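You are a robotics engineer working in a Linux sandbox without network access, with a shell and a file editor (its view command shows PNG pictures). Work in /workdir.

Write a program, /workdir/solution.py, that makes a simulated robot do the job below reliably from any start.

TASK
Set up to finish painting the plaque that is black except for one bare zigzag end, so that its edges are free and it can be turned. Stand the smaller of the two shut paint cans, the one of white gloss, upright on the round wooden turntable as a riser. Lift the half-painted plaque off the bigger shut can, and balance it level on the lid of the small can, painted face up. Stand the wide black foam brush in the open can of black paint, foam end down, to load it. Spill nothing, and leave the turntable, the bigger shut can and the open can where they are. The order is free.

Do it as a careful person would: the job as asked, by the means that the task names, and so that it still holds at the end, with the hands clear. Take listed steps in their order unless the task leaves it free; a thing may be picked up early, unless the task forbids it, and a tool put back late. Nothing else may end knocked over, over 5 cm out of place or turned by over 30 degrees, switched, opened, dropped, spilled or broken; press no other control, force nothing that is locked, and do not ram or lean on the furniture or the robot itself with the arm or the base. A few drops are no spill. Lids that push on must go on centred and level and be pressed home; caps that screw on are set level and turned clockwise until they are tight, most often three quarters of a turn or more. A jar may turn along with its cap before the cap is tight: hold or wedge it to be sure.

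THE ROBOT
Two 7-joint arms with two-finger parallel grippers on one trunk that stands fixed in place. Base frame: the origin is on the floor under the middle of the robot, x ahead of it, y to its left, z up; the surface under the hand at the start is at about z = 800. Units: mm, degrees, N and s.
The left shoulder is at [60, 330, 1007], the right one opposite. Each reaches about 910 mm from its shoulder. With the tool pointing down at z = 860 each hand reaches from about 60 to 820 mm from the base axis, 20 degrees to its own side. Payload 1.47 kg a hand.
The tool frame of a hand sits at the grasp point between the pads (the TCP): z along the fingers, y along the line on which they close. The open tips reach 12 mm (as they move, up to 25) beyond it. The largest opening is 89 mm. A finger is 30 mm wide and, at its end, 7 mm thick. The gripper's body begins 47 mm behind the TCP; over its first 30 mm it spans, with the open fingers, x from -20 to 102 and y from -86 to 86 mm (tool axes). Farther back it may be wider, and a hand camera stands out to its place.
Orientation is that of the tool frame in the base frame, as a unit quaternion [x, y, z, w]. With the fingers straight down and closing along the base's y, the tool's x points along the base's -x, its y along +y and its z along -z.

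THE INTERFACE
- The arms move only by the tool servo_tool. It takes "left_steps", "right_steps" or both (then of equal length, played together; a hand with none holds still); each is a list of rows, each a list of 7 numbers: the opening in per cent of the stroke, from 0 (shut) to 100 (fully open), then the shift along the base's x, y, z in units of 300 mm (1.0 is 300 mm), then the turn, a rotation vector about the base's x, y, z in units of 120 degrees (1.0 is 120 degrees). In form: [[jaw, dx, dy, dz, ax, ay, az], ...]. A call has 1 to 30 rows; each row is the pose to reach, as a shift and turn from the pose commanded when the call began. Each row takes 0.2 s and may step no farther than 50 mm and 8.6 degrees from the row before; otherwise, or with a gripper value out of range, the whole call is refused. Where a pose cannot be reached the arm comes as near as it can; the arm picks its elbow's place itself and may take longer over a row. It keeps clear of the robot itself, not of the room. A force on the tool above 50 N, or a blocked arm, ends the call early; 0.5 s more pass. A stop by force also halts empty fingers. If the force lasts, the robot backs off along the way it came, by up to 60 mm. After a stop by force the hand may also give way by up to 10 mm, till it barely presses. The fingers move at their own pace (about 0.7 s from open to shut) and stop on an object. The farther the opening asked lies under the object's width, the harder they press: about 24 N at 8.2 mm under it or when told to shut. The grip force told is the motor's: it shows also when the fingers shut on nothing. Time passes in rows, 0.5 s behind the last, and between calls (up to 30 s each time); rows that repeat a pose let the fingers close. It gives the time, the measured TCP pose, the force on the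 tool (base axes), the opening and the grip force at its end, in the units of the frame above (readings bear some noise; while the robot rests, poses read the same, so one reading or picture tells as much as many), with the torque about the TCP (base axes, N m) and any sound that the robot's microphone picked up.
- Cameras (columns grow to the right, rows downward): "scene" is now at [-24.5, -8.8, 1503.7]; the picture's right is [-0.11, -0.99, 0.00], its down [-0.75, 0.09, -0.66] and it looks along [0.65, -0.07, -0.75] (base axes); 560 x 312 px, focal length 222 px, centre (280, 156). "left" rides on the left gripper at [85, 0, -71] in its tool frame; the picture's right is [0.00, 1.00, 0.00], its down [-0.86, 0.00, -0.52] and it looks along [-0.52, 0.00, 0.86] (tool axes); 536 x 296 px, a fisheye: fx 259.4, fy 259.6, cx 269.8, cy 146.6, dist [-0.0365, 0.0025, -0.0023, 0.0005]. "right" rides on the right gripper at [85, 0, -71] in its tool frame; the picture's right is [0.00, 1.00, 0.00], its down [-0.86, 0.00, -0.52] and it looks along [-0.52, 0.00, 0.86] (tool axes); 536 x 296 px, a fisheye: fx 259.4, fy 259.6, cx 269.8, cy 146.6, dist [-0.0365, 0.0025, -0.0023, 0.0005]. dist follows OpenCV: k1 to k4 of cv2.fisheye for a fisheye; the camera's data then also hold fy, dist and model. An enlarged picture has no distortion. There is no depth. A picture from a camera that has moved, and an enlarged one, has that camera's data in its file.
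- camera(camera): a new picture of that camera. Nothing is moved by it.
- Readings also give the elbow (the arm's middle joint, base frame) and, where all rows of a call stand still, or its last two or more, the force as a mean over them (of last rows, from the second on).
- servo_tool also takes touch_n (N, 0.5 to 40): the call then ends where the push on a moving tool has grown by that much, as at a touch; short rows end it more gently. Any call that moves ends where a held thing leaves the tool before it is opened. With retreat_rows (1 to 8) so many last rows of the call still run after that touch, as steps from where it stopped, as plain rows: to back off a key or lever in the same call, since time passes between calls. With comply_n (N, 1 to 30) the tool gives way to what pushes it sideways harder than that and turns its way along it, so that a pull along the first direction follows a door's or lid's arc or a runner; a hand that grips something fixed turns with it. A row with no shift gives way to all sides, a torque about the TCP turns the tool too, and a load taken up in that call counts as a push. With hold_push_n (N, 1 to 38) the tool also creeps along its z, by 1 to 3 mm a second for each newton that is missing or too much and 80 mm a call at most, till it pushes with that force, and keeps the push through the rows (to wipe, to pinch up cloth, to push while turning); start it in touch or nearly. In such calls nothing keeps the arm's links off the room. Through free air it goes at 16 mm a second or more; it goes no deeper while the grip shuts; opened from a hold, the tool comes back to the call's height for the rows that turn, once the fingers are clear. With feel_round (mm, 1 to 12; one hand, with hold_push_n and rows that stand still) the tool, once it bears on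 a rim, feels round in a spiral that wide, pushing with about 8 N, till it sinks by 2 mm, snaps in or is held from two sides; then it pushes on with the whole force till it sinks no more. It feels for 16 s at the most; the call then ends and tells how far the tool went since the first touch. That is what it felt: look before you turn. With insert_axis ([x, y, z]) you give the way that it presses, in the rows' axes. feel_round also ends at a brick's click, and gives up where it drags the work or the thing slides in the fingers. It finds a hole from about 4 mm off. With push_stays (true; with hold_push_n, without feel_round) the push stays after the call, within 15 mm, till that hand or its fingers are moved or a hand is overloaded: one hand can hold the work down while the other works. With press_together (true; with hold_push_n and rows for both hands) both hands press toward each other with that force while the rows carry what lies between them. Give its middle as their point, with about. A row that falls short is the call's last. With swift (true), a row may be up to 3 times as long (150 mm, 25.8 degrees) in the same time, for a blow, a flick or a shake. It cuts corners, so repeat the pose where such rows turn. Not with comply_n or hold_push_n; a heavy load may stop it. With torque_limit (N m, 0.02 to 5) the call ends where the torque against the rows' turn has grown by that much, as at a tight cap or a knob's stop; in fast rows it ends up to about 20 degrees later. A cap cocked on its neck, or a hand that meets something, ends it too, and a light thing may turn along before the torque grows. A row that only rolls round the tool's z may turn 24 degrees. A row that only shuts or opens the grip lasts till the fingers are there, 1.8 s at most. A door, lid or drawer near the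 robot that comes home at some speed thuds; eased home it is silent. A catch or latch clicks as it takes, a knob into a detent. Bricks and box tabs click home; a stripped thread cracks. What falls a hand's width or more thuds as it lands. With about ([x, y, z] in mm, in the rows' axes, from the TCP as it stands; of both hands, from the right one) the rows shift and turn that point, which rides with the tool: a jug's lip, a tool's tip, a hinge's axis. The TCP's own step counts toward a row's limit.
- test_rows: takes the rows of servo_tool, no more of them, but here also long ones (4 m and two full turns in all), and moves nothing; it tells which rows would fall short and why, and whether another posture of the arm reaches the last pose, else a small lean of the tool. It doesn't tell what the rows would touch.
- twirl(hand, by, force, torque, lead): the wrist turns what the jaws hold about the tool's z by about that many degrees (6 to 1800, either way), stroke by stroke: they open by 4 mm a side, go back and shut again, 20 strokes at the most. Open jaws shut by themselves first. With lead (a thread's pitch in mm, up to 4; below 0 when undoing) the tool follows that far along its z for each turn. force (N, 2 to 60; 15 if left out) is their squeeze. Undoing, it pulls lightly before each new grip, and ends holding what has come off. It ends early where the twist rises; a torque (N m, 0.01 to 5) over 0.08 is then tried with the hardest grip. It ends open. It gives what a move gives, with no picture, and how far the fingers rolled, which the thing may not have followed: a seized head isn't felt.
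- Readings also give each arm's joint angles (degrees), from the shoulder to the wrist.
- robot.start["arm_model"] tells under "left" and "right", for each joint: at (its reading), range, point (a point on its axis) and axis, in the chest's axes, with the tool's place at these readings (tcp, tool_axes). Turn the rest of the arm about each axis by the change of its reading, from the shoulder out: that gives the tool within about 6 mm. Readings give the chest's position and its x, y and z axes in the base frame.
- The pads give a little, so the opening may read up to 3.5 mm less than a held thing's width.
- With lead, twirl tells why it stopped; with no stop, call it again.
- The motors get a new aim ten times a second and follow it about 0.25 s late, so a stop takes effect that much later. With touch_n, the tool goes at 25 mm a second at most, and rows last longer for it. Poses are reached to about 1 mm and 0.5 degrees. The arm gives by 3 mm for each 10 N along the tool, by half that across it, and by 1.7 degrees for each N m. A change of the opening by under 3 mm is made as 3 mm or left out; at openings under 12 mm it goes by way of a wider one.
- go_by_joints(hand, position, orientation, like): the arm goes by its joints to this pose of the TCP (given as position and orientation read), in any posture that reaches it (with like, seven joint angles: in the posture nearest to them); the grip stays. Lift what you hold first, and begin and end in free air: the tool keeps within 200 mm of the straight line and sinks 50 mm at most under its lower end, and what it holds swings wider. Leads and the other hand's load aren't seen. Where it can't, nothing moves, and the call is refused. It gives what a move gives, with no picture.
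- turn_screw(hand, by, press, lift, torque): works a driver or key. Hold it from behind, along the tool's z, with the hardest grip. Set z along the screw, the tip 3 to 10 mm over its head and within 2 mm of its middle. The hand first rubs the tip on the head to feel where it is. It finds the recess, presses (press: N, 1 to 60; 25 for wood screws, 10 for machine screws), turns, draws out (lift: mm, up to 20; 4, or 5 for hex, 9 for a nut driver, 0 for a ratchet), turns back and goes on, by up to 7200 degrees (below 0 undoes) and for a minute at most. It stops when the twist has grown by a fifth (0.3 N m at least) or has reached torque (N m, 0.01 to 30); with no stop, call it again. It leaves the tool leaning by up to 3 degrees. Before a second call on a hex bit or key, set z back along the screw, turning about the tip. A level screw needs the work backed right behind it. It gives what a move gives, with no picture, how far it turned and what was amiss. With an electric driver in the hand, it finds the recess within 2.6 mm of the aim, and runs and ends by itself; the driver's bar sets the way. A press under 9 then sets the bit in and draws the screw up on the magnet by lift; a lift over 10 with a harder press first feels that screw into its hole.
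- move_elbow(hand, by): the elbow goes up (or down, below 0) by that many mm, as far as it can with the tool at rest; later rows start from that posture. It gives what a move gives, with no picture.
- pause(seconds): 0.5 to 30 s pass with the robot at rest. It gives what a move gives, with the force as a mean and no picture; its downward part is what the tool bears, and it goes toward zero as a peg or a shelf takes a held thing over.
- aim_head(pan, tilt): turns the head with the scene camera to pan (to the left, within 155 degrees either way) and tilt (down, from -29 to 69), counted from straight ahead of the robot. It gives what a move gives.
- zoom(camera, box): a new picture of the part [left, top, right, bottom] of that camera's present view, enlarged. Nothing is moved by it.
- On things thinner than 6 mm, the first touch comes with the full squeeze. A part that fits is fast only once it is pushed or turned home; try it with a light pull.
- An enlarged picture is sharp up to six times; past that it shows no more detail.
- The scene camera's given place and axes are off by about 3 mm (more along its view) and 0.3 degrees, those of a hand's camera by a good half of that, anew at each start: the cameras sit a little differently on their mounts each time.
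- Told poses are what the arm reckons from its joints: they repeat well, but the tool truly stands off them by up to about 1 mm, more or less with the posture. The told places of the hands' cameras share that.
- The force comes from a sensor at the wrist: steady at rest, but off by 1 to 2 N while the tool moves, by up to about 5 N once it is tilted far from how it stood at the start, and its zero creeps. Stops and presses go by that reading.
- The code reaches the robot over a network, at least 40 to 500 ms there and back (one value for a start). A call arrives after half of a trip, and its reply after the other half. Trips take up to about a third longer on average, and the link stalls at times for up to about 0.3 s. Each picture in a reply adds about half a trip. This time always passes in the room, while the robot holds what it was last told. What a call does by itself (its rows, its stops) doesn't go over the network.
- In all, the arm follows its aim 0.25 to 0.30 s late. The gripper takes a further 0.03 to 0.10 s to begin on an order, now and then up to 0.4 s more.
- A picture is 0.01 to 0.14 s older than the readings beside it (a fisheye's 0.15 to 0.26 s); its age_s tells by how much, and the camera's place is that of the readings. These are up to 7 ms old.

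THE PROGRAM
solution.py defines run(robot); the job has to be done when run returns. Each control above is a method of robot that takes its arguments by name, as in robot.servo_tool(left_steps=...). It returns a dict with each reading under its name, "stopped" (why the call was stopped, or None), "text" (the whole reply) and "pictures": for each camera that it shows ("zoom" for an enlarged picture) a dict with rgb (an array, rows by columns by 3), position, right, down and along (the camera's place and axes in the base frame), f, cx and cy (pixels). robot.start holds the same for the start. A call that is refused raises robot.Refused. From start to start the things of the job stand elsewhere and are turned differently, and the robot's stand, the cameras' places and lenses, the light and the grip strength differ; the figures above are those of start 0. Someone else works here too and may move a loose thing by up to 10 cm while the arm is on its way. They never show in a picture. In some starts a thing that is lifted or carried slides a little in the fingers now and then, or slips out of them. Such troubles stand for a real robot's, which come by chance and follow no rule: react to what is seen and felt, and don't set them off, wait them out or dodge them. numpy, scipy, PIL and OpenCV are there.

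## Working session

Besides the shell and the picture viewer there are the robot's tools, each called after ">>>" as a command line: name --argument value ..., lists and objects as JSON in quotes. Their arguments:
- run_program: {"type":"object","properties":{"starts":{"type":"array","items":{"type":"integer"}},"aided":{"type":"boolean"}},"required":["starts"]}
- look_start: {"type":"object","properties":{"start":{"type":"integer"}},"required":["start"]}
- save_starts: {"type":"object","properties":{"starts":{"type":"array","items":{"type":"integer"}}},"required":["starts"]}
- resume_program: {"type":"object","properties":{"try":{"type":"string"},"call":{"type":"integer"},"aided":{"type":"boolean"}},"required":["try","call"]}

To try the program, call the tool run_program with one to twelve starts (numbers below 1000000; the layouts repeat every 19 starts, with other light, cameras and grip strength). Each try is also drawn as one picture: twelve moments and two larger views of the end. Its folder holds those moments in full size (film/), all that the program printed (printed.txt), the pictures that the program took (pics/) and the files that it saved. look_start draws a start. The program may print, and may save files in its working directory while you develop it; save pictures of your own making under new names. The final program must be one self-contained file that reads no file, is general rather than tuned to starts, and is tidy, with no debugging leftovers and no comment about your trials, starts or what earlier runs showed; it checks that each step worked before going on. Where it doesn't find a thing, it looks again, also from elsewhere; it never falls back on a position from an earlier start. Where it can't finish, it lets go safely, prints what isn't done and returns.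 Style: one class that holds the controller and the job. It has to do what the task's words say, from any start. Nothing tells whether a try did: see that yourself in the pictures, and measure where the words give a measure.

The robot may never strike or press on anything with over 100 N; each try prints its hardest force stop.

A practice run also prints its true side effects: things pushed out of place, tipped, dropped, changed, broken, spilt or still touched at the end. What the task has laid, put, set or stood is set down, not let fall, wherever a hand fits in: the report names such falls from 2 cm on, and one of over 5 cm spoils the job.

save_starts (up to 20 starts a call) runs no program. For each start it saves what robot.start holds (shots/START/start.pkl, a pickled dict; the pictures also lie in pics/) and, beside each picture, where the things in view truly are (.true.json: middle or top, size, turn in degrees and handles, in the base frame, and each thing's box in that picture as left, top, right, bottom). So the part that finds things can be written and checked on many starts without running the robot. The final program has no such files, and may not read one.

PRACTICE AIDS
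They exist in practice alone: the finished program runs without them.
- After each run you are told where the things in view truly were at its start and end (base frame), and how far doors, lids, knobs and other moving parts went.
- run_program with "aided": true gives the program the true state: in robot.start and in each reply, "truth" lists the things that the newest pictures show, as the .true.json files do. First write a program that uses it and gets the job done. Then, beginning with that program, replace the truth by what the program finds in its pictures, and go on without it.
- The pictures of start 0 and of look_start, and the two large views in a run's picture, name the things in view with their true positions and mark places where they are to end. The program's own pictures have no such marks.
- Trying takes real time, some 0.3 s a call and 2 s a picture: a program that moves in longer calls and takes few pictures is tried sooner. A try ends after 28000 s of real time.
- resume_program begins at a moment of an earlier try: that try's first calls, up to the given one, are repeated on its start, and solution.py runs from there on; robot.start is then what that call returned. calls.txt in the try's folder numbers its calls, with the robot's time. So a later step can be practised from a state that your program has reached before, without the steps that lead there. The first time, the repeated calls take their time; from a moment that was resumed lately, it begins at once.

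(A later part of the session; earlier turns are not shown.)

View /workdir/v/sc1.png

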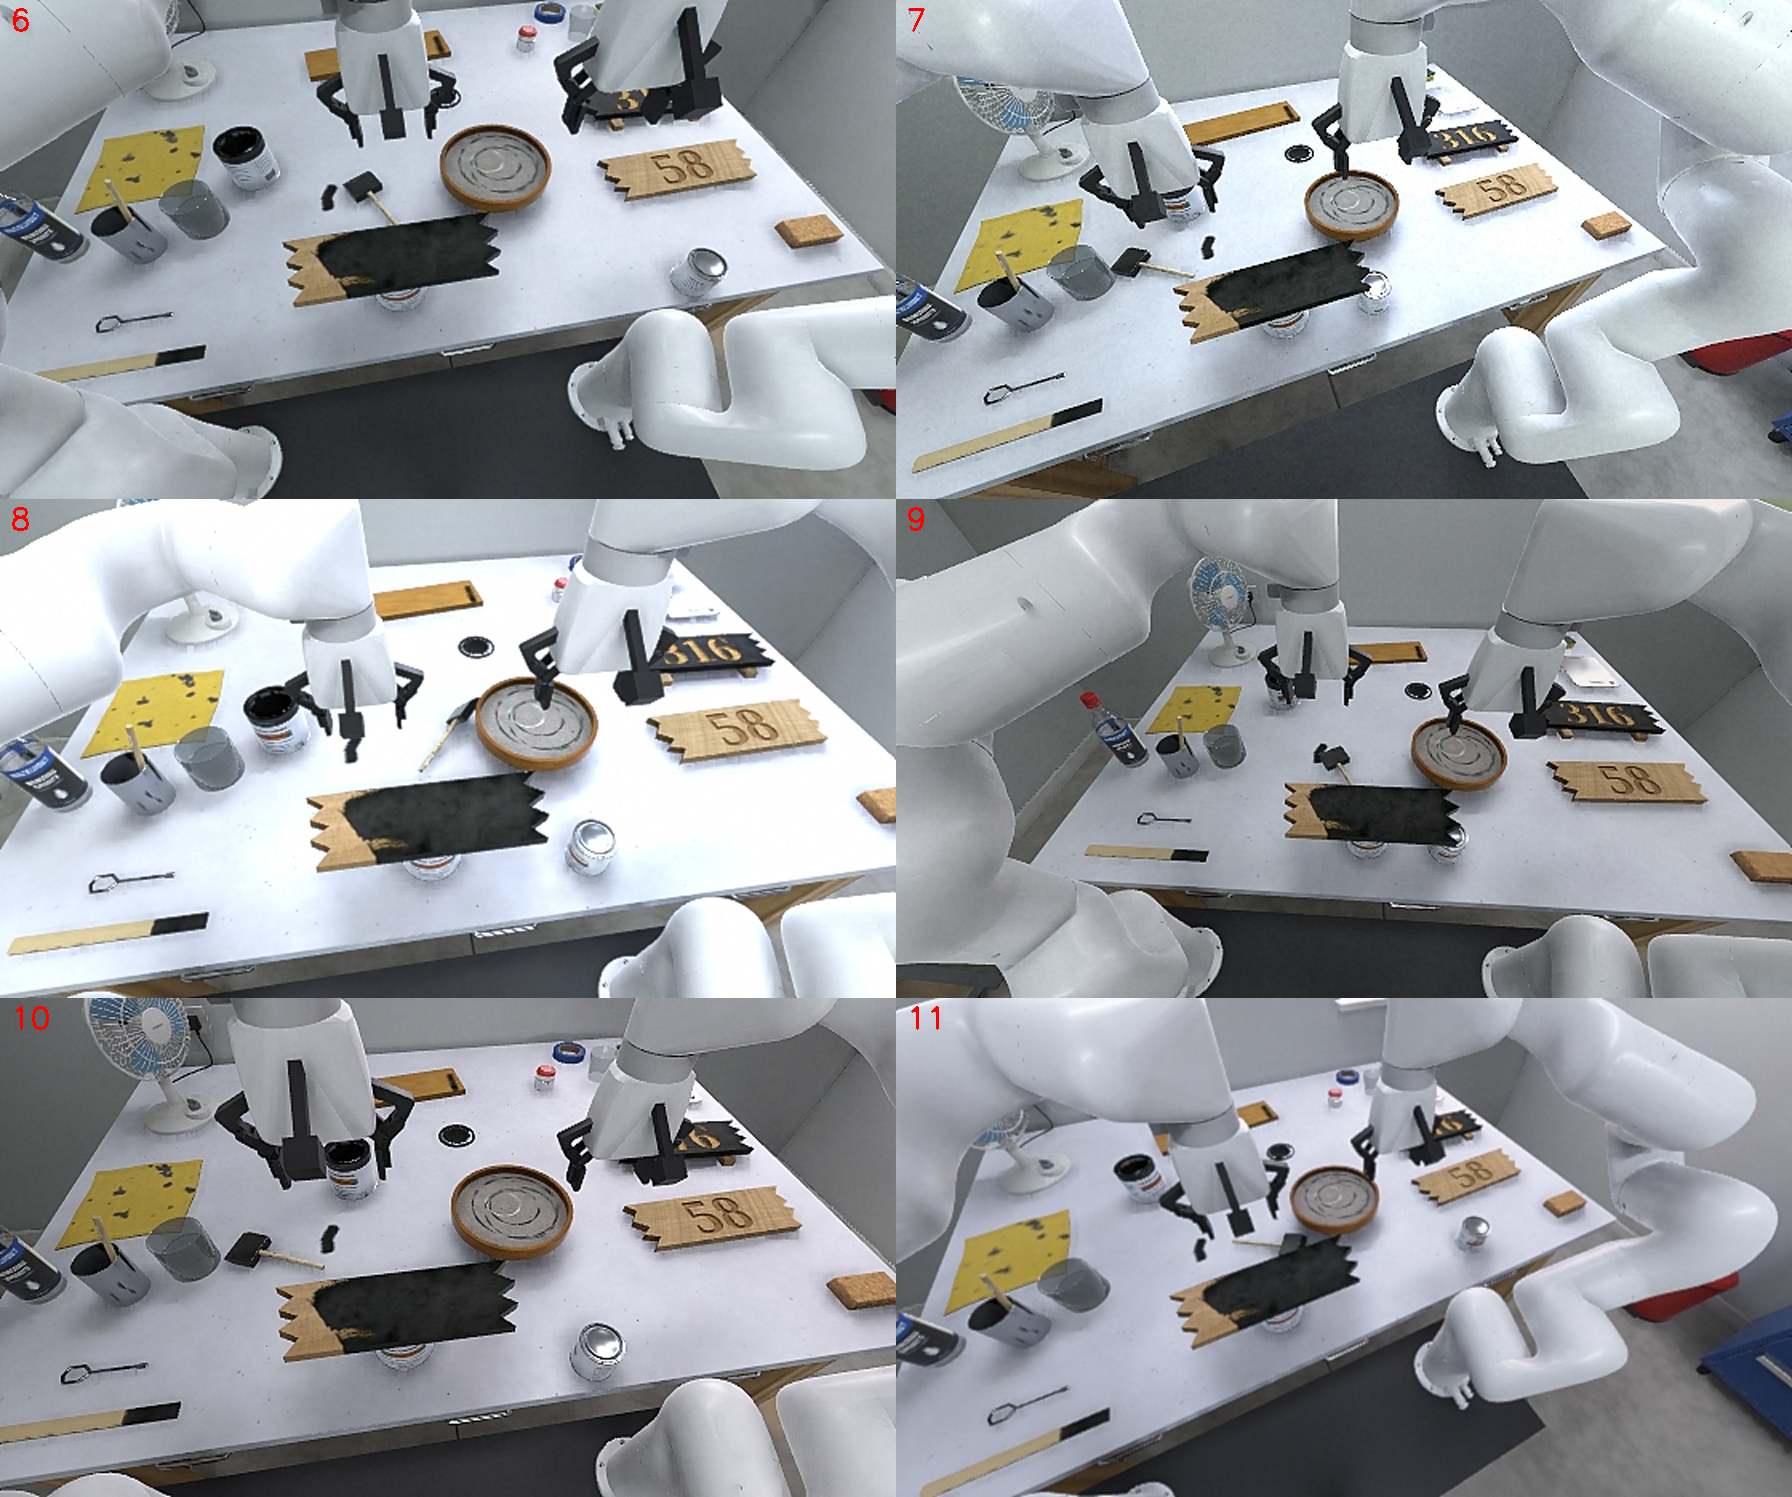

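View /workdir/v/sc2.png

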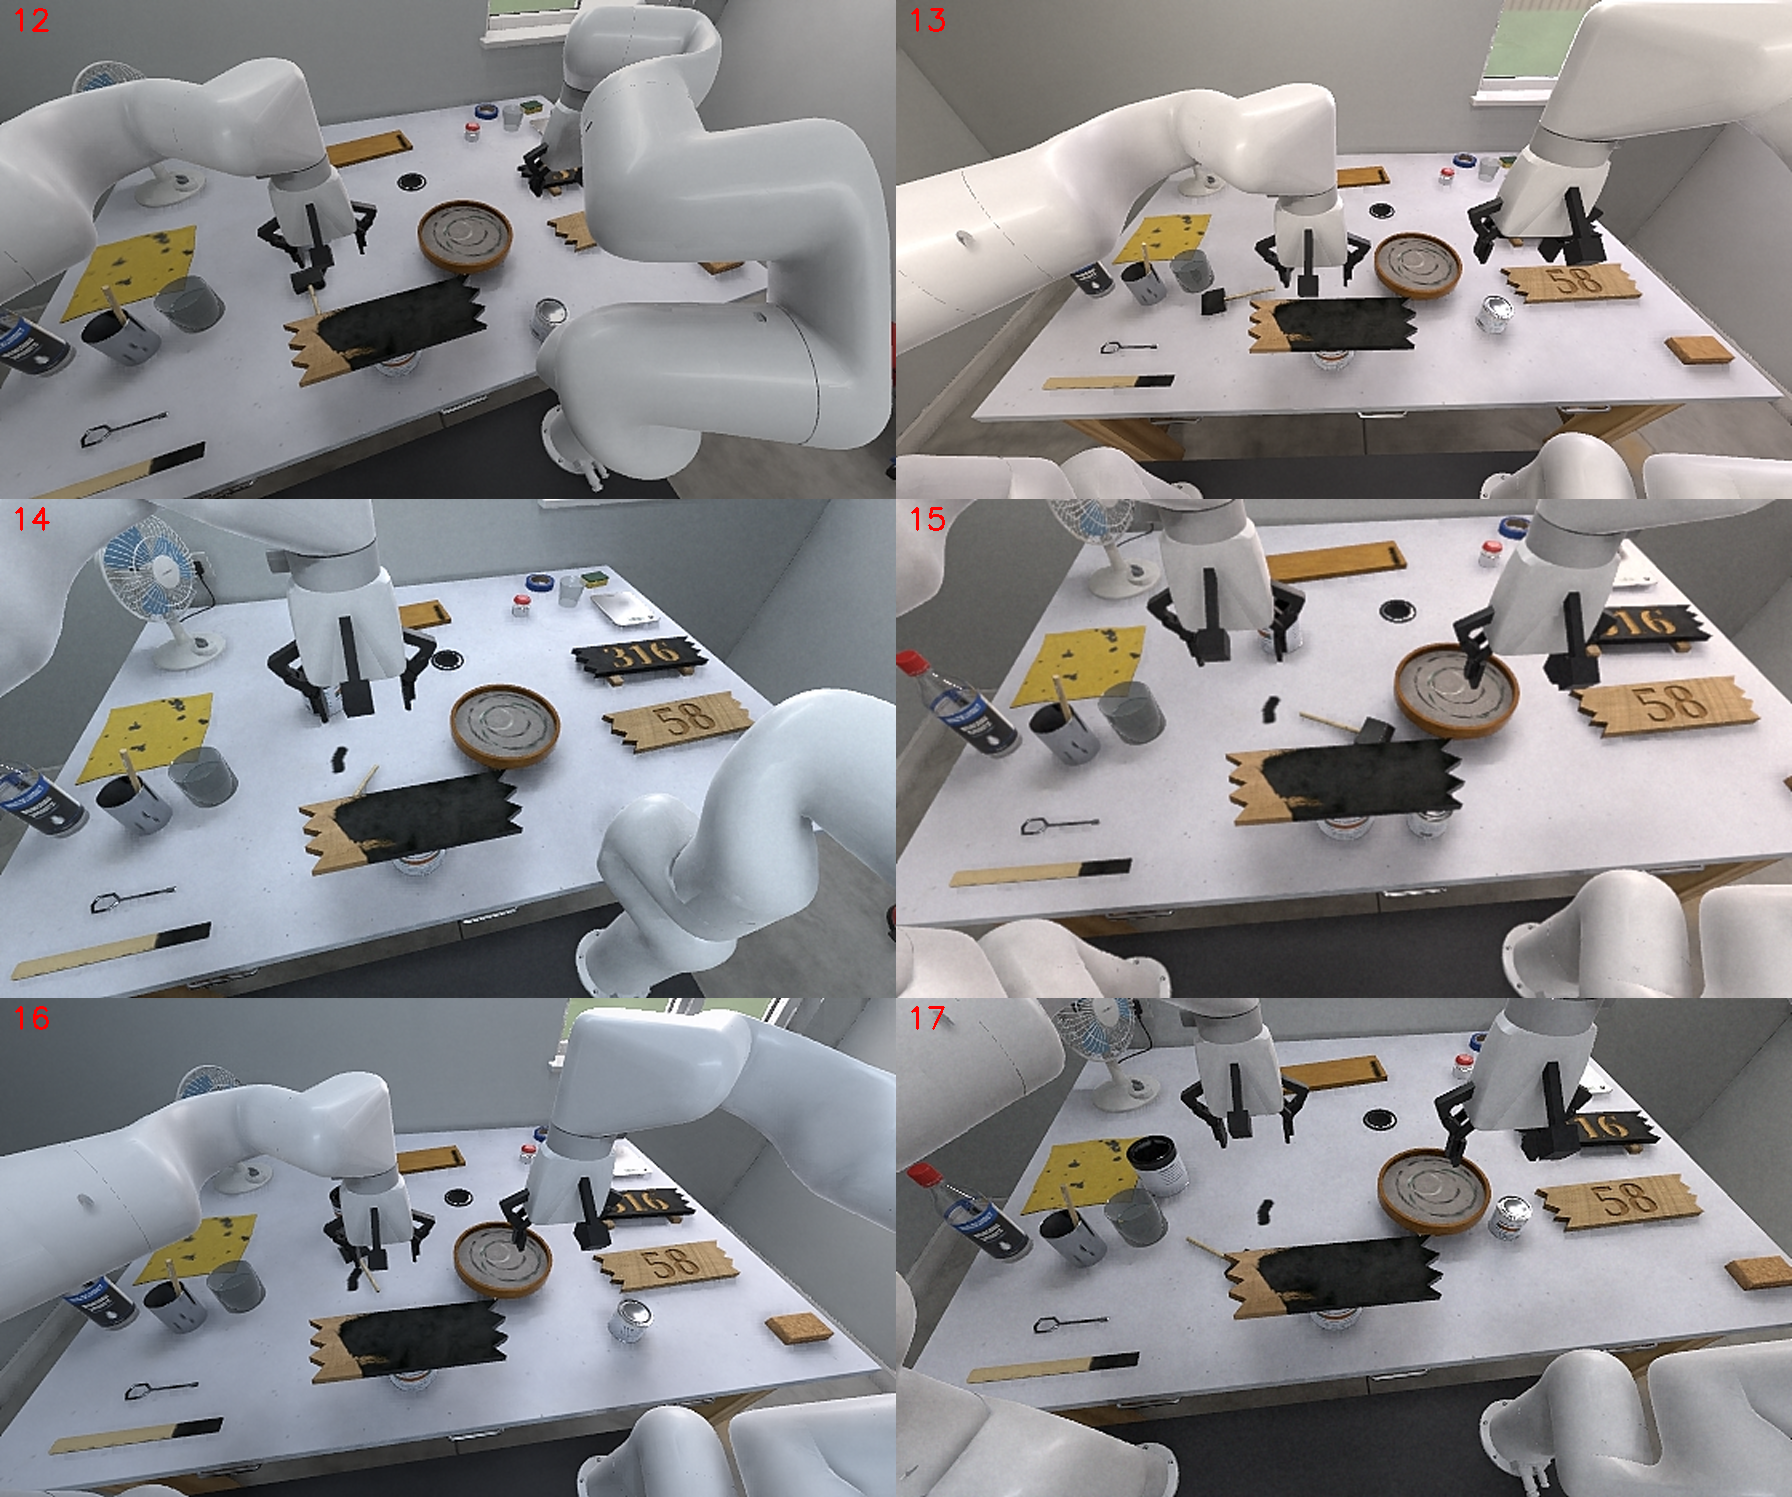

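```bash
cd /workdir; python3 -c "
import pickle
for s in range(19):
    st=pickle.load(open(f'shots/{s}/start.pkl','rb'))
    print(s,st['left_joint angles'],st['right_joint angles'],st['left_orientation'],st['right_orientation'], st['pictures']['left']['f'], st['pictures']['right']['f'])
"
cat > solution.py <<'E'
import numpy as np, pickle
from scipy.spatial.transform import Rotation as Rot
def run(robot):
    s=robot.start
    print(s.keys())
    import os; print(os.getcwd(), os.listdir('.'))
    r=robot.go_by_joints(hand='left',position=[200,480,1250],orientation=[0,1,0,0],like=[-40,-40,0,100,0,130,-150]); print(r['text'])
    r=robot.go_by_joints(hand='right',position=[200,-560,1250],orientation=[0,1,0,0],like=[-40,-40,0,100,0,130,-150]); print(r['text'])
    r=robot.aim_head(pan=0,tilt=50); print(r['text'], r['pictures'].keys())
    p=r['pictures']['scene'] if 'scene' in r['pictures'] else robot.camera(camera='scene')['pictures']['scene']
    def z(P,half):
        d=np.array(P)-p['position']; u=p['cx']+p['f']*d@p['right']/(d@p['along']); v=p['cy']+p['f']*d@p['down']/(d@p['along'])
        r=robot.zoom(camera='scene',box=[int(u-half),int(v-half*.6),int(u+half),int(v+half*.6)])
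        q=r['pictures']['zoom']; print(r['text'],{k:(v if k!='rgb' else v.shape) for k,v in q.items()})
    T={t['name']:t.get('centre',t.get('top')) for t in r['truth']} if isinstance(r['truth'],list) else None
    print(r['truth'])
    z([330,-30,921],90)
    z([584,-200,850],60)
    z([665,271,880],40)
    z([282,-308,840],40)
    r=robot.test_rows(left_steps=[[100,1,0,0,0,0,0],[100,3,0,0,0,0,0]]); print(r)
E
```

```text
0 [43.5, -13.8, 4.7, 101.0, 1.1, 92.8, -131.9] [62.5, -48.7, -20.5, 112.4, -16.7, 113.5, -138.2] [0.0, 1.0, 0.001, 0.0] [-0.001, 1.0, 0.0, 0.0] 259.4 259.4
1 [41.3, -12.3, -3.0, 104.0, -0.7, 88.4, -141.6] [76.6, -45.9, -38.6, 115.8, -27.3, 101.8, -138.4] [0.0, 1.0, 0.0, 0.0] [0.001, 1.0, -0.001, 0.0] 259.4 259.4
2 [61.6, -20.8, -21.9, 100.9, -7.8, 98.4, -140.0] [69.1, -34.1, -25.5, 101.0, -14.8, 109.7, -137.6] [-0.001, 1.0, 0.0, 0.0] [0.0, 1.0, 0.001, 0.0] 259.4 259.4
3 [-1.9, -8.2, 40.3, 101.8, 5.3, 84.5, -142.3] [61.2, -44.4, -20.7, 110.2, -15.4, 111.6, -139.7] [0.0, 1.0, 0.0, 0.0] [0.0, 1.0, 0.0, -0.001] 259.4 259.4
4 [62.8, -22.4, -22.7, 107.5, -8.6, 93.3, -138.9] [68.3, -38.8, -26.3, 115.3, -16.4, 100.1, -135.8] [0.001, 1.0, 0.0, 0.001] [0.0, 1.0, 0.0, 0.0] 259.4 259.4
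5 [43.1, -12.0, -6.0, 92.9, -1.2, 99.0, -143.0] [67.7, -40.8, -26.5, 119.0, -17.1, 98.3, -135.5] [0.0, 1.0, 0.0, 0.0] [0.001, 1.0, 0.0, 0.0] 259.4 259.4
6 [39.2, 2.5, 7.2, 83.8, -0.3, 93.7, -133.6] [66.3, -42.9, -22.2, 104.7, -16.5, 115.0, -137.5] [0.0, 1.0, 0.0, 0.0] [0.0, 1.0, 0.0, 0.0] 259.4 259.4
7 [35.9, -10.0, 1.6, 93.8, 0.3, 96.1, -142.5] [69.8, -30.9, -26.3, 98.4, -13.9, 109.2, -137.8] [0.0, 1.0, 0.0, 0.001] [0.0, 1.0, 0.0, 0.0] 259.4 259.4
8 [32.0, -8.5, 8.0, 104.2, 1.1, 84.3, -140.3] [68.2, -39.0, -25.4, 110.9, -16.2, 104.7, -136.3] [0.0, 1.0, 0.001, 0.0] [0.0, 1.0, 0.0, 0.0] 259.4 259.4
9 [39.0, -6.8, -0.5, 86.1, -0.1, 100.8, -141.4] [67.1, -32.5, -25.4, 106.6, -13.7, 102.9, -137.8] [-0.001, 1.0, 0.001, -0.001] [0.001, 1.0, 0.0, 0.0] 259.4 259.4
10 [37.5, -12.1, 7.5, 85.5, 1.6, 106.5, -134.8] [75.5, -47.3, -37.5, 115.7, -27.4, 103.4, -138.7] [0.0, 1.0, 0.0, 0.0] [0.0, 1.0, 0.0, 0.0] 259.4 259.4
11 [43.6, -5.8, 9.2, 93.2, 0.9, 92.6, -127.2] [72.7, -50.7, -35.2, 117.0, -27.6, 106.1, -139.6] [0.0, 1.0, 0.0, 0.0] [0.0, 1.0, 0.0, 0.0] 259.4 259.4
12 [35.8, -6.8, 5.4, 102.6, 0.7, 84.3, -138.9] [-62.7, -34.3, 34.5, 112.2, 18.7, 96.8, 149.2] [0.0, 1.0, 0.001, -0.001] [0.0, 1.0, 0.0, 0.0] 259.4 259.4
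13 [39.0, -15.2, 7.8, 102.9, 2.1, 92.2, -133.4] [64.8, -41.1, -22.2, 104.8, -15.6, 113.4, -138.6] [0.0, 1.0, 0.0, 0.0] [-0.001, 1.0, 0.0, -0.001] 259.4 259.4
14 [42.3, -6.1, 7.8, 82.9, 0.9, 103.1, -129.8] [-78.3, -12.2, -1.9, 97.6, -0.4, 94.6, 99.8] [0.0, 1.0, 0.0, 0.0] [-0.001, 1.0, -0.001, 0.0] 259.4 259.4
15 [47.2, -13.2, -9.1, 98.9, -2.1, 94.2, -141.7] [63.7, -41.2, -23.6, 116.3, -15.7, 102.0, -138.0] [0.0, 1.0, 0.0, 0.0] [-0.001, 1.0, 0.0, 0.0] 259.4 259.4
16 [31.5, -7.9, 8.8, 103.6, 1.2, 84.2, -140.0] [68.8, -38.0, -26.1, 112.1, -16.2, 102.7, -136.4] [0.001, 1.0, 0.0, 0.0] [-0.005, 1.0, -0.002, -0.001] 259.4 259.4
17 [22.2, 0.7, 10.7, 87.8, -0.1, 91.6, -147.1] [70.5, -39.3, -25.8, 107.0, -17.0, 108.5, -135.6] [0.0, 1.0, 0.0, 0.0] [0.0, 1.0, 0.0, 0.001] 259.4 259.4
18 [56.2, -16.7, -17.6, 95.9, -5.1, 100.0, -141.6] [66.5, -26.6, -25.3, 103.4, -11.2, 100.8, -138.5] [0.0, 1.0, 0.0, 0.001] [0.0, 1.0, 0.0, 0.0] 259.4 259.4
```

>>> run_program --starts '[8]' --aided true

```text
start 8: the program ran to its end; ended at 10 s after 9 calls; force stops 0; side effects: none; picture: runs/002_start8/film.png
truly, at the start (base frame, mm): white enamel can middle [282.0, -308.0, 836.0], turned -162.0 degrees; turntable top [584.0, -289.0, 857.0], turned -90.0 degrees; half-painted plaque middle [330.0, -30.0, 921.0], turned -90.0 degrees; white enamel can lid middle [282.0, -308.0, 872.0], turned -162.0 degrees; wide foam brush middle [588.0, -86.0, 822.0], turned -41.0 degrees; black enamel can middle [665.0, 271.0, 854.0], turned -97.0 degrees; varnish can middle [330.0, -30.0, 854.0], turned -90.0 degrees; wide foam brush head middle [650.0, -140.0, 839.0]; turntable tray middle [584.0, -289.0, 851.0], turned to 0.0 degrees (shut 0.0, open 360.0); middle table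 drawer middle [410.0, -150.0, 701.0], slid to 0.0 (shut 0.0, open 320.0)
truly, at the end (base frame, mm): white enamel can middle [282.0, -308.0, 836.0], turned -162.0 degrees; turntable top [584.0, -289.0, 857.0], turned -90.0 degrees; half-painted plaque middle [330.0, -30.0, 921.0], turned -90.0 degrees; white enamel can lid middle [282.0, -308.0, 872.0], turned -162.0 degrees; wide foam brush middle [588.0, -86.0, 822.0], turned -41.0 degrees; black enamel can middle [665.0, 271.0, 854.0], turned -97.0 degrees
truly, parts that move: turntable tray turns from 0 (shut) to 360 (open) degrees: 0 at the start, 0 to 0 on the way, 0 at the end; middle table drawer slides from 0 (shut) to 320 (open) mm: 0 at the start, 0 to 0 on the way, 0 at the end
{'position': array([-2.5000e+01,  1.0000e-01,  1.5021e+03]), 'right': array([ 0.0011, -1.    ,  0.    ]), 'down': array([-0.7665, -0.0009, -0.6423]), 'along': array([ 6.423e-01,  7.000e-04, -7.665e-01]), 'f': 744.7, 'cx': 248.2, 'cy': 46.2, 'age_s': 0.027, 'rgb': (312, 560, 3)}
4.33 times; it has an f, cx and cy of its own {'position': array([-2.5000e+01,  1.0000e-01,  1.5021e+03]), 'right': array([ 0.0011, -1.    ,  0.    ]), 'down': array([-0.7665, -0.0009, -0.6423]), 'along': array([ 6.423e-01,  7.000e-04, -7.665e-01]), 'f': 1117.0, 'cx': 28.7, 'cy': 216.7, 'age_s': 0.027, 'rgb': (312, 560, 3)}
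6.50 times; it has an f, cx and cy of its own {'position': array([-2.5000e+01,  1.0000e-01,  1.5021e+03]), 'right': array([ 0.0011, -1.    ,  0.    ]), 'down': array([-0.7665, -0.0009, -0.6423]), 'along': array([ 6.423e-01,  7.000e-04, -7.665e-01]), 'f': 1675.5, 'cx': 774.0, 'cy': 396.5, 'age_s': 0.027, 'rgb': (312, 560, 3)}
6.50 times; it has an f, cx and cy of its own {'position': array([-2.5000e+01,  1.0000e-01,  1.5021e+03]), 'right': array([ 0.0011, -1.    ,  0.    ]), 'down': array([-0.7665, -0.0009, -0.6423]), 'along': array([ 6.423e-01,  7.000e-04, -7.665e-01]), 'f': 1675.5, 'cx': -448.0, 'cy': -292.5, 'age_s': 0.018, 'rgb': (312, 560, 3)}
{'stopped': None, 'text': 'left hand would fall short: row 2 (row 2: joint 7 at its end (1 is at the shoulder); short by 572.0 mm and 0.0 degrees; no clear posture reaches the last pose from here)', 'left hand would fall short': 'row 2 (row 2: joint 7 at its end (1 is at the shoulder); short by 572.0 mm and 0.0 degrees; no clear posture reaches the last pose from here)', 'truth': [{'name': 'white enamel can', 'centre': [282.0, -308.0, 836.0], 'size': [75.0, 75.0, 73.0], 'yaw': -162.0, 'tilt': 0, 'foot_top_z': [800.0, 873.0]}, {'name': 'turntable', 'top': [584.0, -289.0, 857.0], 'size': [164.0, 164.0], 'yaw': -90.0}, {'name': 'half-painted plaque', 'centre': [330.0, -30.0, 921.0], 'size': [399.0, 130.0, 19.0], 'yaw': -90.0, 'tilt': 0, 'foot_top_z': [911.0, 930.0]}, {'name': 'white enamel can lid', 'centre': [282.0, -308.0, 872.0], 'size': [69.0, 69.0, 7.0], 'yaw': -162.0, 'tilt': 0, 'foot_top_z': [868.0, 875.0]}, {'name': 'wide foam brush', 'centre': [588.0, -86.0, 822.0], 'size': [185.0, 60.0, 11.0], 'yaw': -41.0, 'tilt': 53, 'foot_top_z': [778.0, 867.0]}, {'name': 'black enamel can', 'centre': [665.0, 271.0, 854.0], 'size': [111.0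, 111.0, 109.0], 'yaw': -97.0, 'tilt': 0, 'foot_top_z': [800.0, 909.0]}], 'pictures': {}}
```

```bash
cd /workdir; ls -R runs | head -60; cat runs/002_start8/calls.txt; head -c 3500 runs/002_start8/printed.txt; python3 -c "
import cv2,glob,numpy as np
f=sorted(glob.glob('runs/002_start8/pics/*zoom*.png'))
ims=[cv2.imread(x) for x in f]
cv2.imwrite('v/a.png',np.vstack([np.hstack(ims[:2]),np.hstack(ims[2:4])]))"
```

```text
runs:
002_start8

runs/002_start8:
calls.txt
film
film.png
pics
printed.txt
solution.py

runs/002_start8/film:
00_0s.png
01_0s.png
02_8s.png
03_8s.png
04_8s.png
05_8s.png
06_9s.png
07_9s.png
08_9s.png
09_9s.png
10_10s.png
11_10s.png

runs/002_start8/pics:
000_left.json
000_left.png
000_right.json
000_right.png
000_scene.json
000_scene.png
005_scene.json
005_scene.png
006_zoom.json
006_zoom.png
007_zoom.json
007_zoom.png
008_zoom.json
008_zoom.png
009_zoom.json
009_zoom.png
1 2.5 s go_by_joints
2 7.6 s go_by_joints
3 8.9 s aim_head
4 9.0 s camera
5 9.2 s zoom
6 9.4 s zoom
7 9.6 s zoom
8 9.8 s zoom
9 10.0 s test_rows
dict_keys(['stopped', 'text', 't', 'left_position', 'left_orientation', 'left_force', 'left_wrist_torque', 'left_width', 'left_grasp_force', 'left_joint angles', 'left_elbow', 'right_position', 'right_orientation', 'right_force', 'right_wrist_torque', 'right_width', 'right_grasp_force', 'right_joint angles', 'right_elbow', 'chest position', 'chest axes', 'head pan, tilt', 'truth', 'pictures', 'arm_model'])
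/workdir/runs/002_start8 ['.link', 'solution.py', 'printed.txt', 'pics']
t: 2.5
left_position: [199.6, 479.5, 1250.5]
left_orientation: [0.001, 1.0, 0.001, -0.001]
left_force: [0.2, 0.3, 0.0]
left_wrist_torque: [-0.05, 0.03, 0.0]
left_width: 88.8
left_grasp_force: 0.1
left_joint angles: [36.7, -53.1, -23.9, 97.2, -25.4, 130.7, -175.5]
left_elbow: [-91.9, 469.9, 1221.0]
right_position: [321.9, -222.9, 1176.8]
right_orientation: [0.0, 1.0, 0.0, 0.0]
right_force: [0.0, -0.2, 0.0]
right_wrist_torque: [0.02, 0.0, -0.01]
right_width: 88.8
right_grasp_force: 0.1
right_joint angles: [68.2, -39.0, -25.4, 110.9, -16.2, 104.7, -136.3]
right_elbow: [26.1, -475.1, 1263.8]
chest position: [-0.1, -0.1, 1007.1]
chest axes: [[1.0, 0.0, 0.0], [0.0, 1.0, 0.0], [0.0, 0.0, 1.0]]
head pan, tilt: [-8.1, 49.0]
t: 7.6
left_position: [199.6, 479.6, 1250.4]
left_orientation: [0.001, 1.0, 0.001, -0.001]
left_force: [0.3, -0.2, 0.0]
left_wrist_torque: [0.03, 0.04, -0.01]
left_width: 88.8
left_grasp_force: 0.1
left_joint angles: [36.7, -53.1, -23.9, 97.2, -25.4, 130.7, -175.5]
left_elbow: [-91.9, 469.9, 1221.0]
right_position: [199.6, -559.9, 1249.5]
right_orientation: [0.002, 1.0, 0.001, -0.001]
right_force: [0.2, -0.1, -0.2]
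right_wrist_torque: [0.02, 0.03, 0.01]
right_width: 88.8
right_grasp_force: 0.1
right_joint angles: [-135.0, -42.7, 32.4, 92.4, 25.5, 122.8, 84.8]
right_elbow: [197.2, -231.9, 1252.1]
chest position: [-0.1, -0.1, 1007.1]
chest axes: [[1.0, 0.0, 0.0], [0.0, 1.0, 0.0], [0.0, 0.0, 1.0]]
head pan, tilt: [-8.1, 49.0]
t: 8.9
left_position: [199.6, 479.5, 1250.4]
left_orientation: [0.001, 1.0, 0.001, -0.001]
left_force: [0.2, 0.2, -0.1]
left_wrist_torque: [-0.03, 0.02, -0.01]
left_width: 88.8
left_grasp_force: 0.1
left_joint angles: [36.7, -53.1, -23.9, 97.2, -25.4, 130.7, -175.5]
left_elbow: [-91.9, 469.9, 1221.0]
right_position: [199.8, -559.8, 1249.8]
right_orientation: [0.001, 1.0, 0.0, -0.001]
right_force: [0.2, -0.1, 0.0]
right_wrist_torque: [0.01, 0.04, 0.0]
right_width: 88.8
right_grasp_force: 0.0
right_joint angles: [-134.9, -42.7, 32.4, 92.3, 25.5, 122.8, 84.7]
right_elbow: [197.2, -231.9, 1252.1]
chest position: [-0.1, -0.1, 1007.1]
chest axes: [[1.0, 0.0, 0.0], [0.0, 1.0, 0.0], [0.0, 0.0, 1.0]]
head pan, tilt: [0.1, 50.0] dict_keys([])
[{'name': 'white enamel can', 'centre': [282.0, -308.0, 836.0], 'size': [75.0, 75.0, 73.0], 'yaw': -162.0, 'tilt': 0, 'foot_top_z': [800.0, 873.0]}, {'name': 'turntable', 'top': [584.0, -289.0, 857.0], 'size': [164.0, 164.0], 'yaw': -90.0}, {'name': 'half-painted plaque', 'centre': [330.0, -30.0, 921.0], 'size': [399.0, 130.0, 19.0], 'yaw': -90.0, 'tilt': 0, 'foot_top_z': [911.0, 930.0]}, {'name': 'white enamel can lid', 'centre': [282.0, -308.0, 872.0], 'size': [69.0, 69.0, 7.0], 'yaw': -162.0, 'tilt': 0, 'foot_top_z': [868.0, 875.0]}, {'name': 'wide foam brush', 'centre': [588.0, -86.0, 822.0], 'size': [185.0, 60.0, 11.0], 'yaw': -41.0, 'tilt': 53, 'foot_top_z': [778.0, 867.0]}, {'name': 'black enamel can', 'centre': [665.0, 271.0,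 854.0], 'size': [111.0, 111.0, 109.0], 'yaw': -97.0, 'tilt': 0, 'foot_to
```

View /workdir/v/a.png

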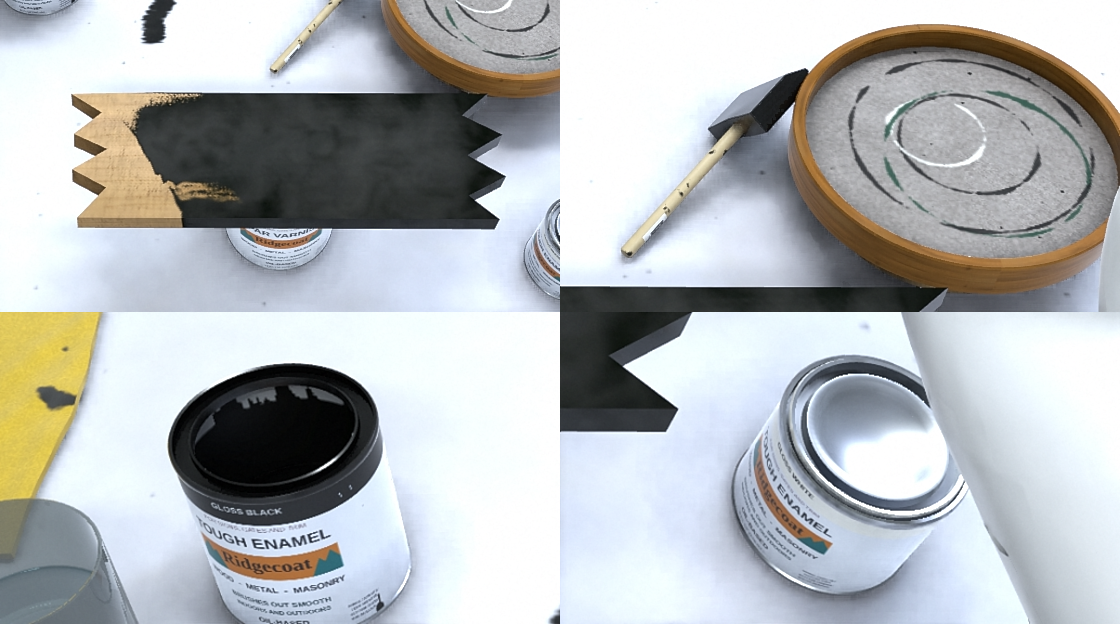

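View /workdir/runs/002_start8/film.png

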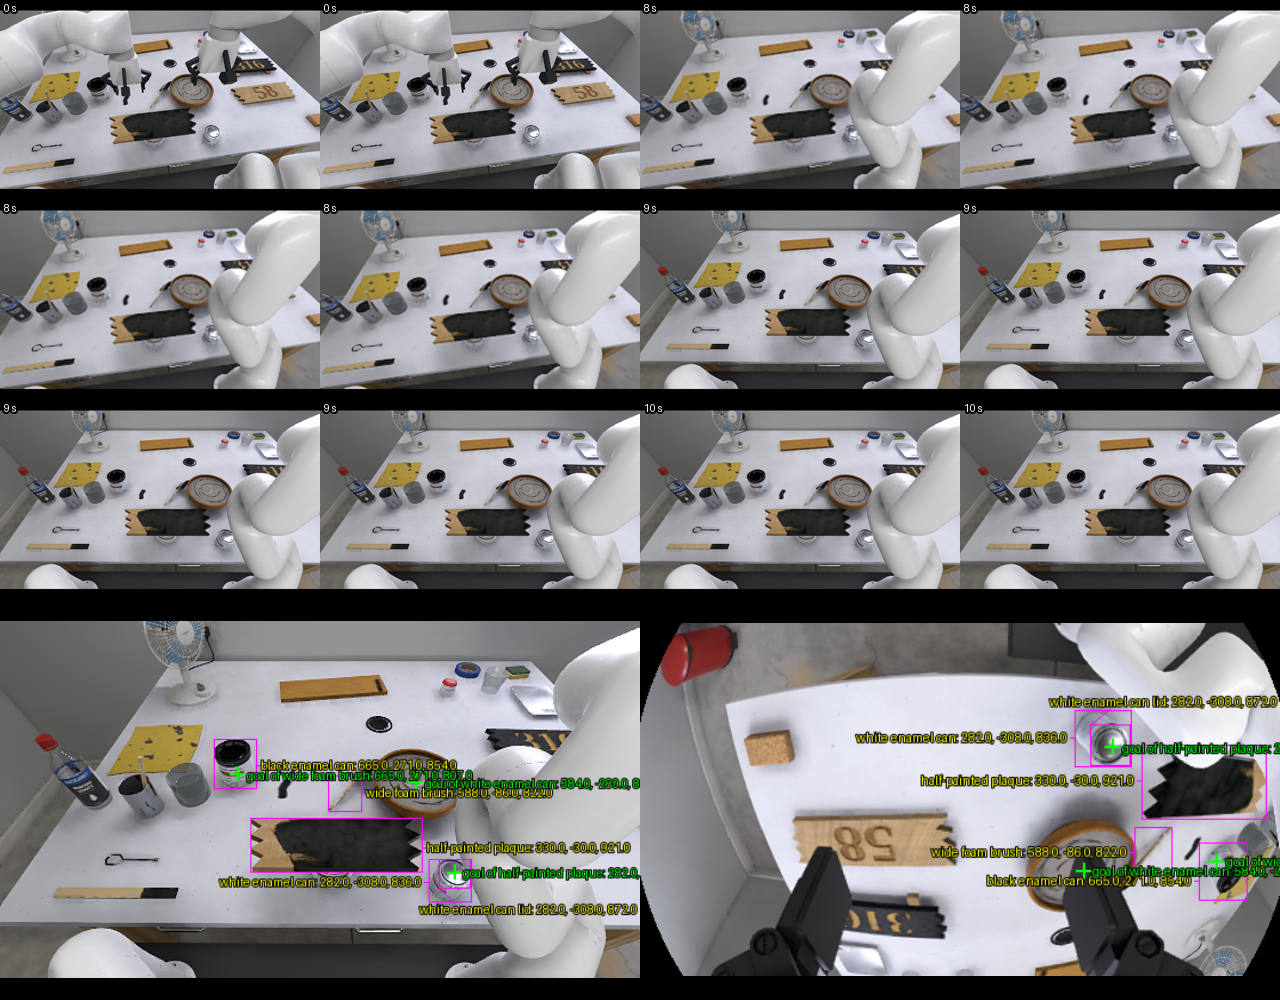

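```bash
cd /workdir; cat > kin.py <<'E'
import numpy as np, pickle
from scipy.spatial.transform import Rotation as Rot
class Arm:
    def __init__(s,m,chest):
        s.q0=np.array(m['at']); s.rng=np.array(m['range']); s.pt=np.array(m['point'])+chest
        s.ax=np.array(m['axis']); s.ax/=np.linalg.norm(s.ax,axis=1)[:,None]
        s.tcp=np.array(m['tcp'])+chest; s.R=Rot.from_matrix(np.array(m['tool_axes']).T).as_matrix()
    def fk(s,q):
        Rs=Rot.from_rotvec(s.ax*np.radians(np.array(q)-s.q0)[:,None]).as_matrix()
        R=np.eye(3); t=np.zeros(3); P=[];A=[]
        for i in range(7):
            P.append(R@s.pt[i]+t); A.append(R@s.ax[i])
            t=t+R@(s.pt[i]-Rs[i]@s.pt[i]); R=R@Rs[i]
        return R@s.tcp+t,R@s.R,np.array(P),np.array(A)
    def ik(s,p,R,q,pref=None,it=80):
        q=np.array(q,float)
        for _ in range(it):
            t,Rt,P,A=s.fk(q)
            e=np.r_[(p-t)/300,Rot.from_matrix(R@Rt.T).as_rotvec()]
            J=np.vstack([np.cross(A,t-P).T/300,A.T])
            Ji=J.T@np.linalg.inv(J@J.T+1e-3*np.eye(6))
            d=Ji@e
            if pref is not None and _<it-15: d+=0.2*(np.eye(7)-Ji@J)@np.radians(pref-q)
            d=np.degrees(d); d*=min(1,20/max(1e-9,abs(d).max()))
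            q=np.clip(q+d,s.rng[:,0]+2,s.rng[:,1]-2)
            if pref is None and np.linalg.norm(e)<1e-3: break
        return q,np.linalg.norm(e)<5e-3
st=pickle.load(open('/workdir/shots/0/start.pkl','rb'))
A={h:Arm(st['arm_model'][h],np.array(st['chest position'])) for h in('left','right')}
def frame(z,x):
    z=np.array(z,float);z/=np.linalg.norm(z);x=np.array(x,float);x-=z*(x@z);x/=np.linalg.norm(x)
    return np.c_[x,np.cross(z,x),z]
np.set_printoptions(precision=0,suppress=True,linewidth=200)
def sols(h,p,R,n=40,show=True):
    rs=np.random.RandomState(0); out=[]
    for i in range(n):
        q,ok=A[h].ik(np.array(p,float),R,rs.uniform(A[h].rng[:,0],A[h].rng[:,1])*[1,.6,.6,1,1,1,1])
        if ok:
            P=A[h].fk(q)[2]; out.append((q,P))
    out.sort(key=lambda o:-o[1][3][2])
    if show:
        for q,P in out[:show if show is not True else 8]: print(h,q,'elbow',P[3],'wrist',P[5])
    return out
if __name__=='__main__':
    np.set_printoptions(precision=2)
    for h in A:
        print(h,A[h].fk(np.zeros(7)))
    print(A['right'].fk([-135.0, -42.7, 32.4, 92.4, 25.5, 122.8, 84.8])[:3])
    np.set_printoptions(precision=0)
    for nm,h,p,z in [('Lsrc','left',[330,180,921],[0,-1,0]),('Ldst','left',[584,-79,942],[0,-1,0]),('Rsrc','right',[330,-140,921],[0,1,0]),('Rdst','right',[584,-399,942],[0,1,0])]:
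        for x in ([1,0,0],[-1,0,0]):
            print(nm,x); sols(h,p,frame(z,x),show=5)
E
python3 kin.py
```

```text
left (array([ -40.85,  329.9 , 1889.34]), array([[-1., -0., -0.],
       [ 0., -1.,  0.],
       [-0.,  0.,  1.]]), array([[  60.2 ,  330.  , 1007.1 ],
       [  60.2 ,  330.  , 1007.1 ],
       [  60.24,  330.  , 1300.09],
       [ 112.72,  330.03, 1300.05],
       [  35.17,  330.03, 1642.56],
       [  35.17,  330.03, 1642.56],
       [ -40.82,  329.97, 1739.54]]), array([[ 0.,  0., -1.],
       [-0.,  1.,  0.],
       [ 0.,  0., -1.],
       [-0.,  1.,  0.],
       [-0.,  0., -1.],
       [ 0.,  1.,  0.],
       [ 0., -0., -1.]]))
right (array([ -40.94, -330.02, 1889.53]), array([[-1.,  0.,  0.],
       [-0., -1., -0.],
       [ 0., -0.,  1.]]), array([[  60.2 , -330.  , 1007.1 ],
       [  60.2 , -330.  , 1007.1 ],
       [  60.25, -330.01, 1300.1 ],
       [ 112.66, -329.99, 1300.09],
       [  35.11, -329.94, 1642.64],
       [  35.11, -329.94, 1642.64],
       [ -40.89, -330.03, 1739.73]]), array([[ 0.,  0.,  1.],
       [ 0.,  1.,  0.],
       [-0., -0.,  1.],
       [ 0.,  1.,  0.],
       [-0.,  0.,  1.],
       [-0.,  1., -0.],
       [ 0., -0.,  1.]]))
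(array([ 199.37, -560.12, 1249.74]), array([[-1.  ,  0.01, -0.  ],
       [ 0.01,  1.  ,  0.  ],
       [ 0.  ,  0.  , -1.  ]]), array([[  60.2 , -330.  , 1007.1 ],
       [  60.2 , -330.  , 1007.1 ],
       [ 200.68, -189.52, 1222.46],
       [ 197.55, -232.39, 1252.46],
       [ 207.17, -484.63, 1496.67],
       [ 207.17, -484.63, 1496.67],
       [ 199.65, -560.21, 1399.54]]))
Lsrc [1, 0, 0]
left [-34.   6.  12. 156.  69.  96. -72.] elbow [ 134.  366. 1293.] wrist [307. 427. 993.]
left [-14.   6.  -7. 155.  70.  97. -73.] elbow [ 138.  357. 1293.] wrist [307. 427. 993.]
left [-14.   6.  -8. 155.  70.  97. -73.] elbow [ 138.  356. 1293.] wrist [307. 427. 993.]
left [  1.   6. -23. 155.  71.  99. -73.] elbow [ 142.  348. 1293.] wrist [308. 427. 994.]
left [-58.   7.  36. 156.  68.  93. -71.] elbow [ 128.  380. 1292.] wrist [306. 427. 993.]
Lsrc [-1, 0, 0]
left [  6.   7. -27. 155.  71.  99. 107.] elbow [ 142.  346. 1293.] wrist [308. 427. 994.]
left [-55.   7.  33. 156.  68.  93. 109.] elbow [ 129.  378. 1293.] wrist [306. 427. 993.]
left [ 51.  20. -72. 154.  76. 113. 103.] elbow [ 171.  273. 1277.] wrist [313. 427. 995.]
left [ -12.   41.   -7.  144. -108.  -93.  -96.] elbow [ 287.  385. 1192.] wrist [322. 427. 846.]
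left [ -31.   42.   10.  143. -113.  -82.  -91.] elbow [ 265.  444. 1190.] wrist [328. 427. 845.]
Ldst [1, 0, 0]
left [ 12.  38.   9. 102. 101.  74. -51.] elbow [ 274.  277. 1207.] wrist [ 536.  168. 1001.]
left [ 29.  38. -13. 102. 110.  84. -49.] elbow [ 258.  232. 1207.] wrist [534. 168. 999.]
left [ 33.  39. -17. 102. 111.  86. -49.] elbow [ 255.  223. 1205.] wrist [534. 168. 999.]
left [ 56.  49. -48. 104. 127. 101. -41.] elbow [ 227.  150. 1175.] wrist [527. 168. 992.]
left [-18.  49.  48. 101.  82.  53. -52.] elbow [ 304.  367. 1173.] wrist [ 537.  168. 1002.]
Ldst [-1, 0, 0]
left [ 17.  37.   3. 102. 103.  76. 129.] elbow [ 270.  265. 1208.] wrist [ 536.  168. 1001.]
left [ 43.  41. -30. 103. 117.  91. 134.] elbow [ 245.  195. 1198.] wrist [532. 168. 997.]
left [-19.  50.  49. 101.  81.  52. 128.] elbow [ 306.  371. 1170.] wrist [ 537.  168. 1002.]
left [ 18.  70.  -5.  61. -76. -80. -41.] elbow [ 341.  243. 1057.] wrist [641. 168. 892.]
left [-170.  -71. -169.   61.  -89.  -73.  -43.] elbow [ 348.  270. 1056.] wrist [640. 168. 890.]
Rsrc [1, 0, 0]
right [-21.   4.   8. 158.  77.  93. -72.] elbow [ 132. -350. 1295.] wrist [ 307. -387.  993.]
right [ -9.   4.  -4. 158.  78.  94. -73.] elbow [ 133. -345. 1295.] wrist [ 307. -387.  993.]
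right [ -9.   4.  -4. 158.  78.  94. -73.] elbow [ 133. -345. 1295.] wrist [ 307. -387.  994.]
right [-30.   4.  17. 158.  77.  93. -72.] elbow [ 131. -353. 1295.] wrist [ 307. -387.  993.]
right [-53.   5.  40. 158.  76.  91. -72.] elbow [ 128. -364. 1295.] wrist [ 306. -387.  993.]
Rsrc [-1, 0, 0]
right [  6.   5. -19. 158.  78.  95. 107.] elbow [ 134. -339. 1295.] wrist [ 308. -387.  994.]
right [-52.   5.  39. 158.  76.  91. 108.] elbow [ 128. -363. 1295.] wrist [ 306. -387.  993.]
right [ 54.  11. -67. 157.  81. 103. 106.] elbow [ 144. -296. 1290.] wrist [ 309. -387.  994.]
right [  -5.   41.   -7.  146. -100.  -93.  -98.] elbow [ 290. -355. 1194.] wrist [ 320. -387.  846.]
right [  -5.   41.   -7.  146. -100.  -93.  -98.] elbow [ 290. -355. 1194.] wrist [ 320. -387.  846.]
Rdst [1, 0, 0]
right [-30.  49.  -5.  81.  69. 118. -47.] elbow [ 279. -463. 1159.] wrist [ 532. -646.  997.]
right [-45.  50.  17.  82.  58. 108. -42.] elbow [ 252. -503. 1156.] wrist [ 528. -646.  993.]
right [-54.  53.  29.  83.  51. 102. -39.] elbow [ 235. -525. 1148.] wrist [ 525. -646.  990.]
right [-10.  56. -37.  80.  87. 133. -50.] elbow [ 316. -409. 1138.] wrist [ 535. -646. 1000.]
right [ -9.  56. -39.  80.  89. 135. -50.] elbow [ 318. -405. 1135.] wrist [ 535. -646. 1000.]
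Rdst [-1, 0, 0]
right [-45.  50.  17.  82.  58. 108. 138.] elbow [ 252. -502. 1156.] wrist [ 528. -646.  993.]
right [-14.  54. -31.  80.  84. 130. 131.] elbow [ 309. -418. 1144.] wrist [ 535. -646. 1000.]
right [167. -54. 148.  80.  84. 131. 131.] elbow [ 310. -417. 1143.] wrist [ 535. -646. 1000.]
right [ -2.  63. -53.  80. 100. 143. 131.] elbow [ 334. -381. 1113.] wrist [ 534. -646.  999.]
right [  4.  72. -67.  82. 116. 153. 135.] elbow [ 348. -357. 1078.] wrist [ 530. -646.  995.]
```

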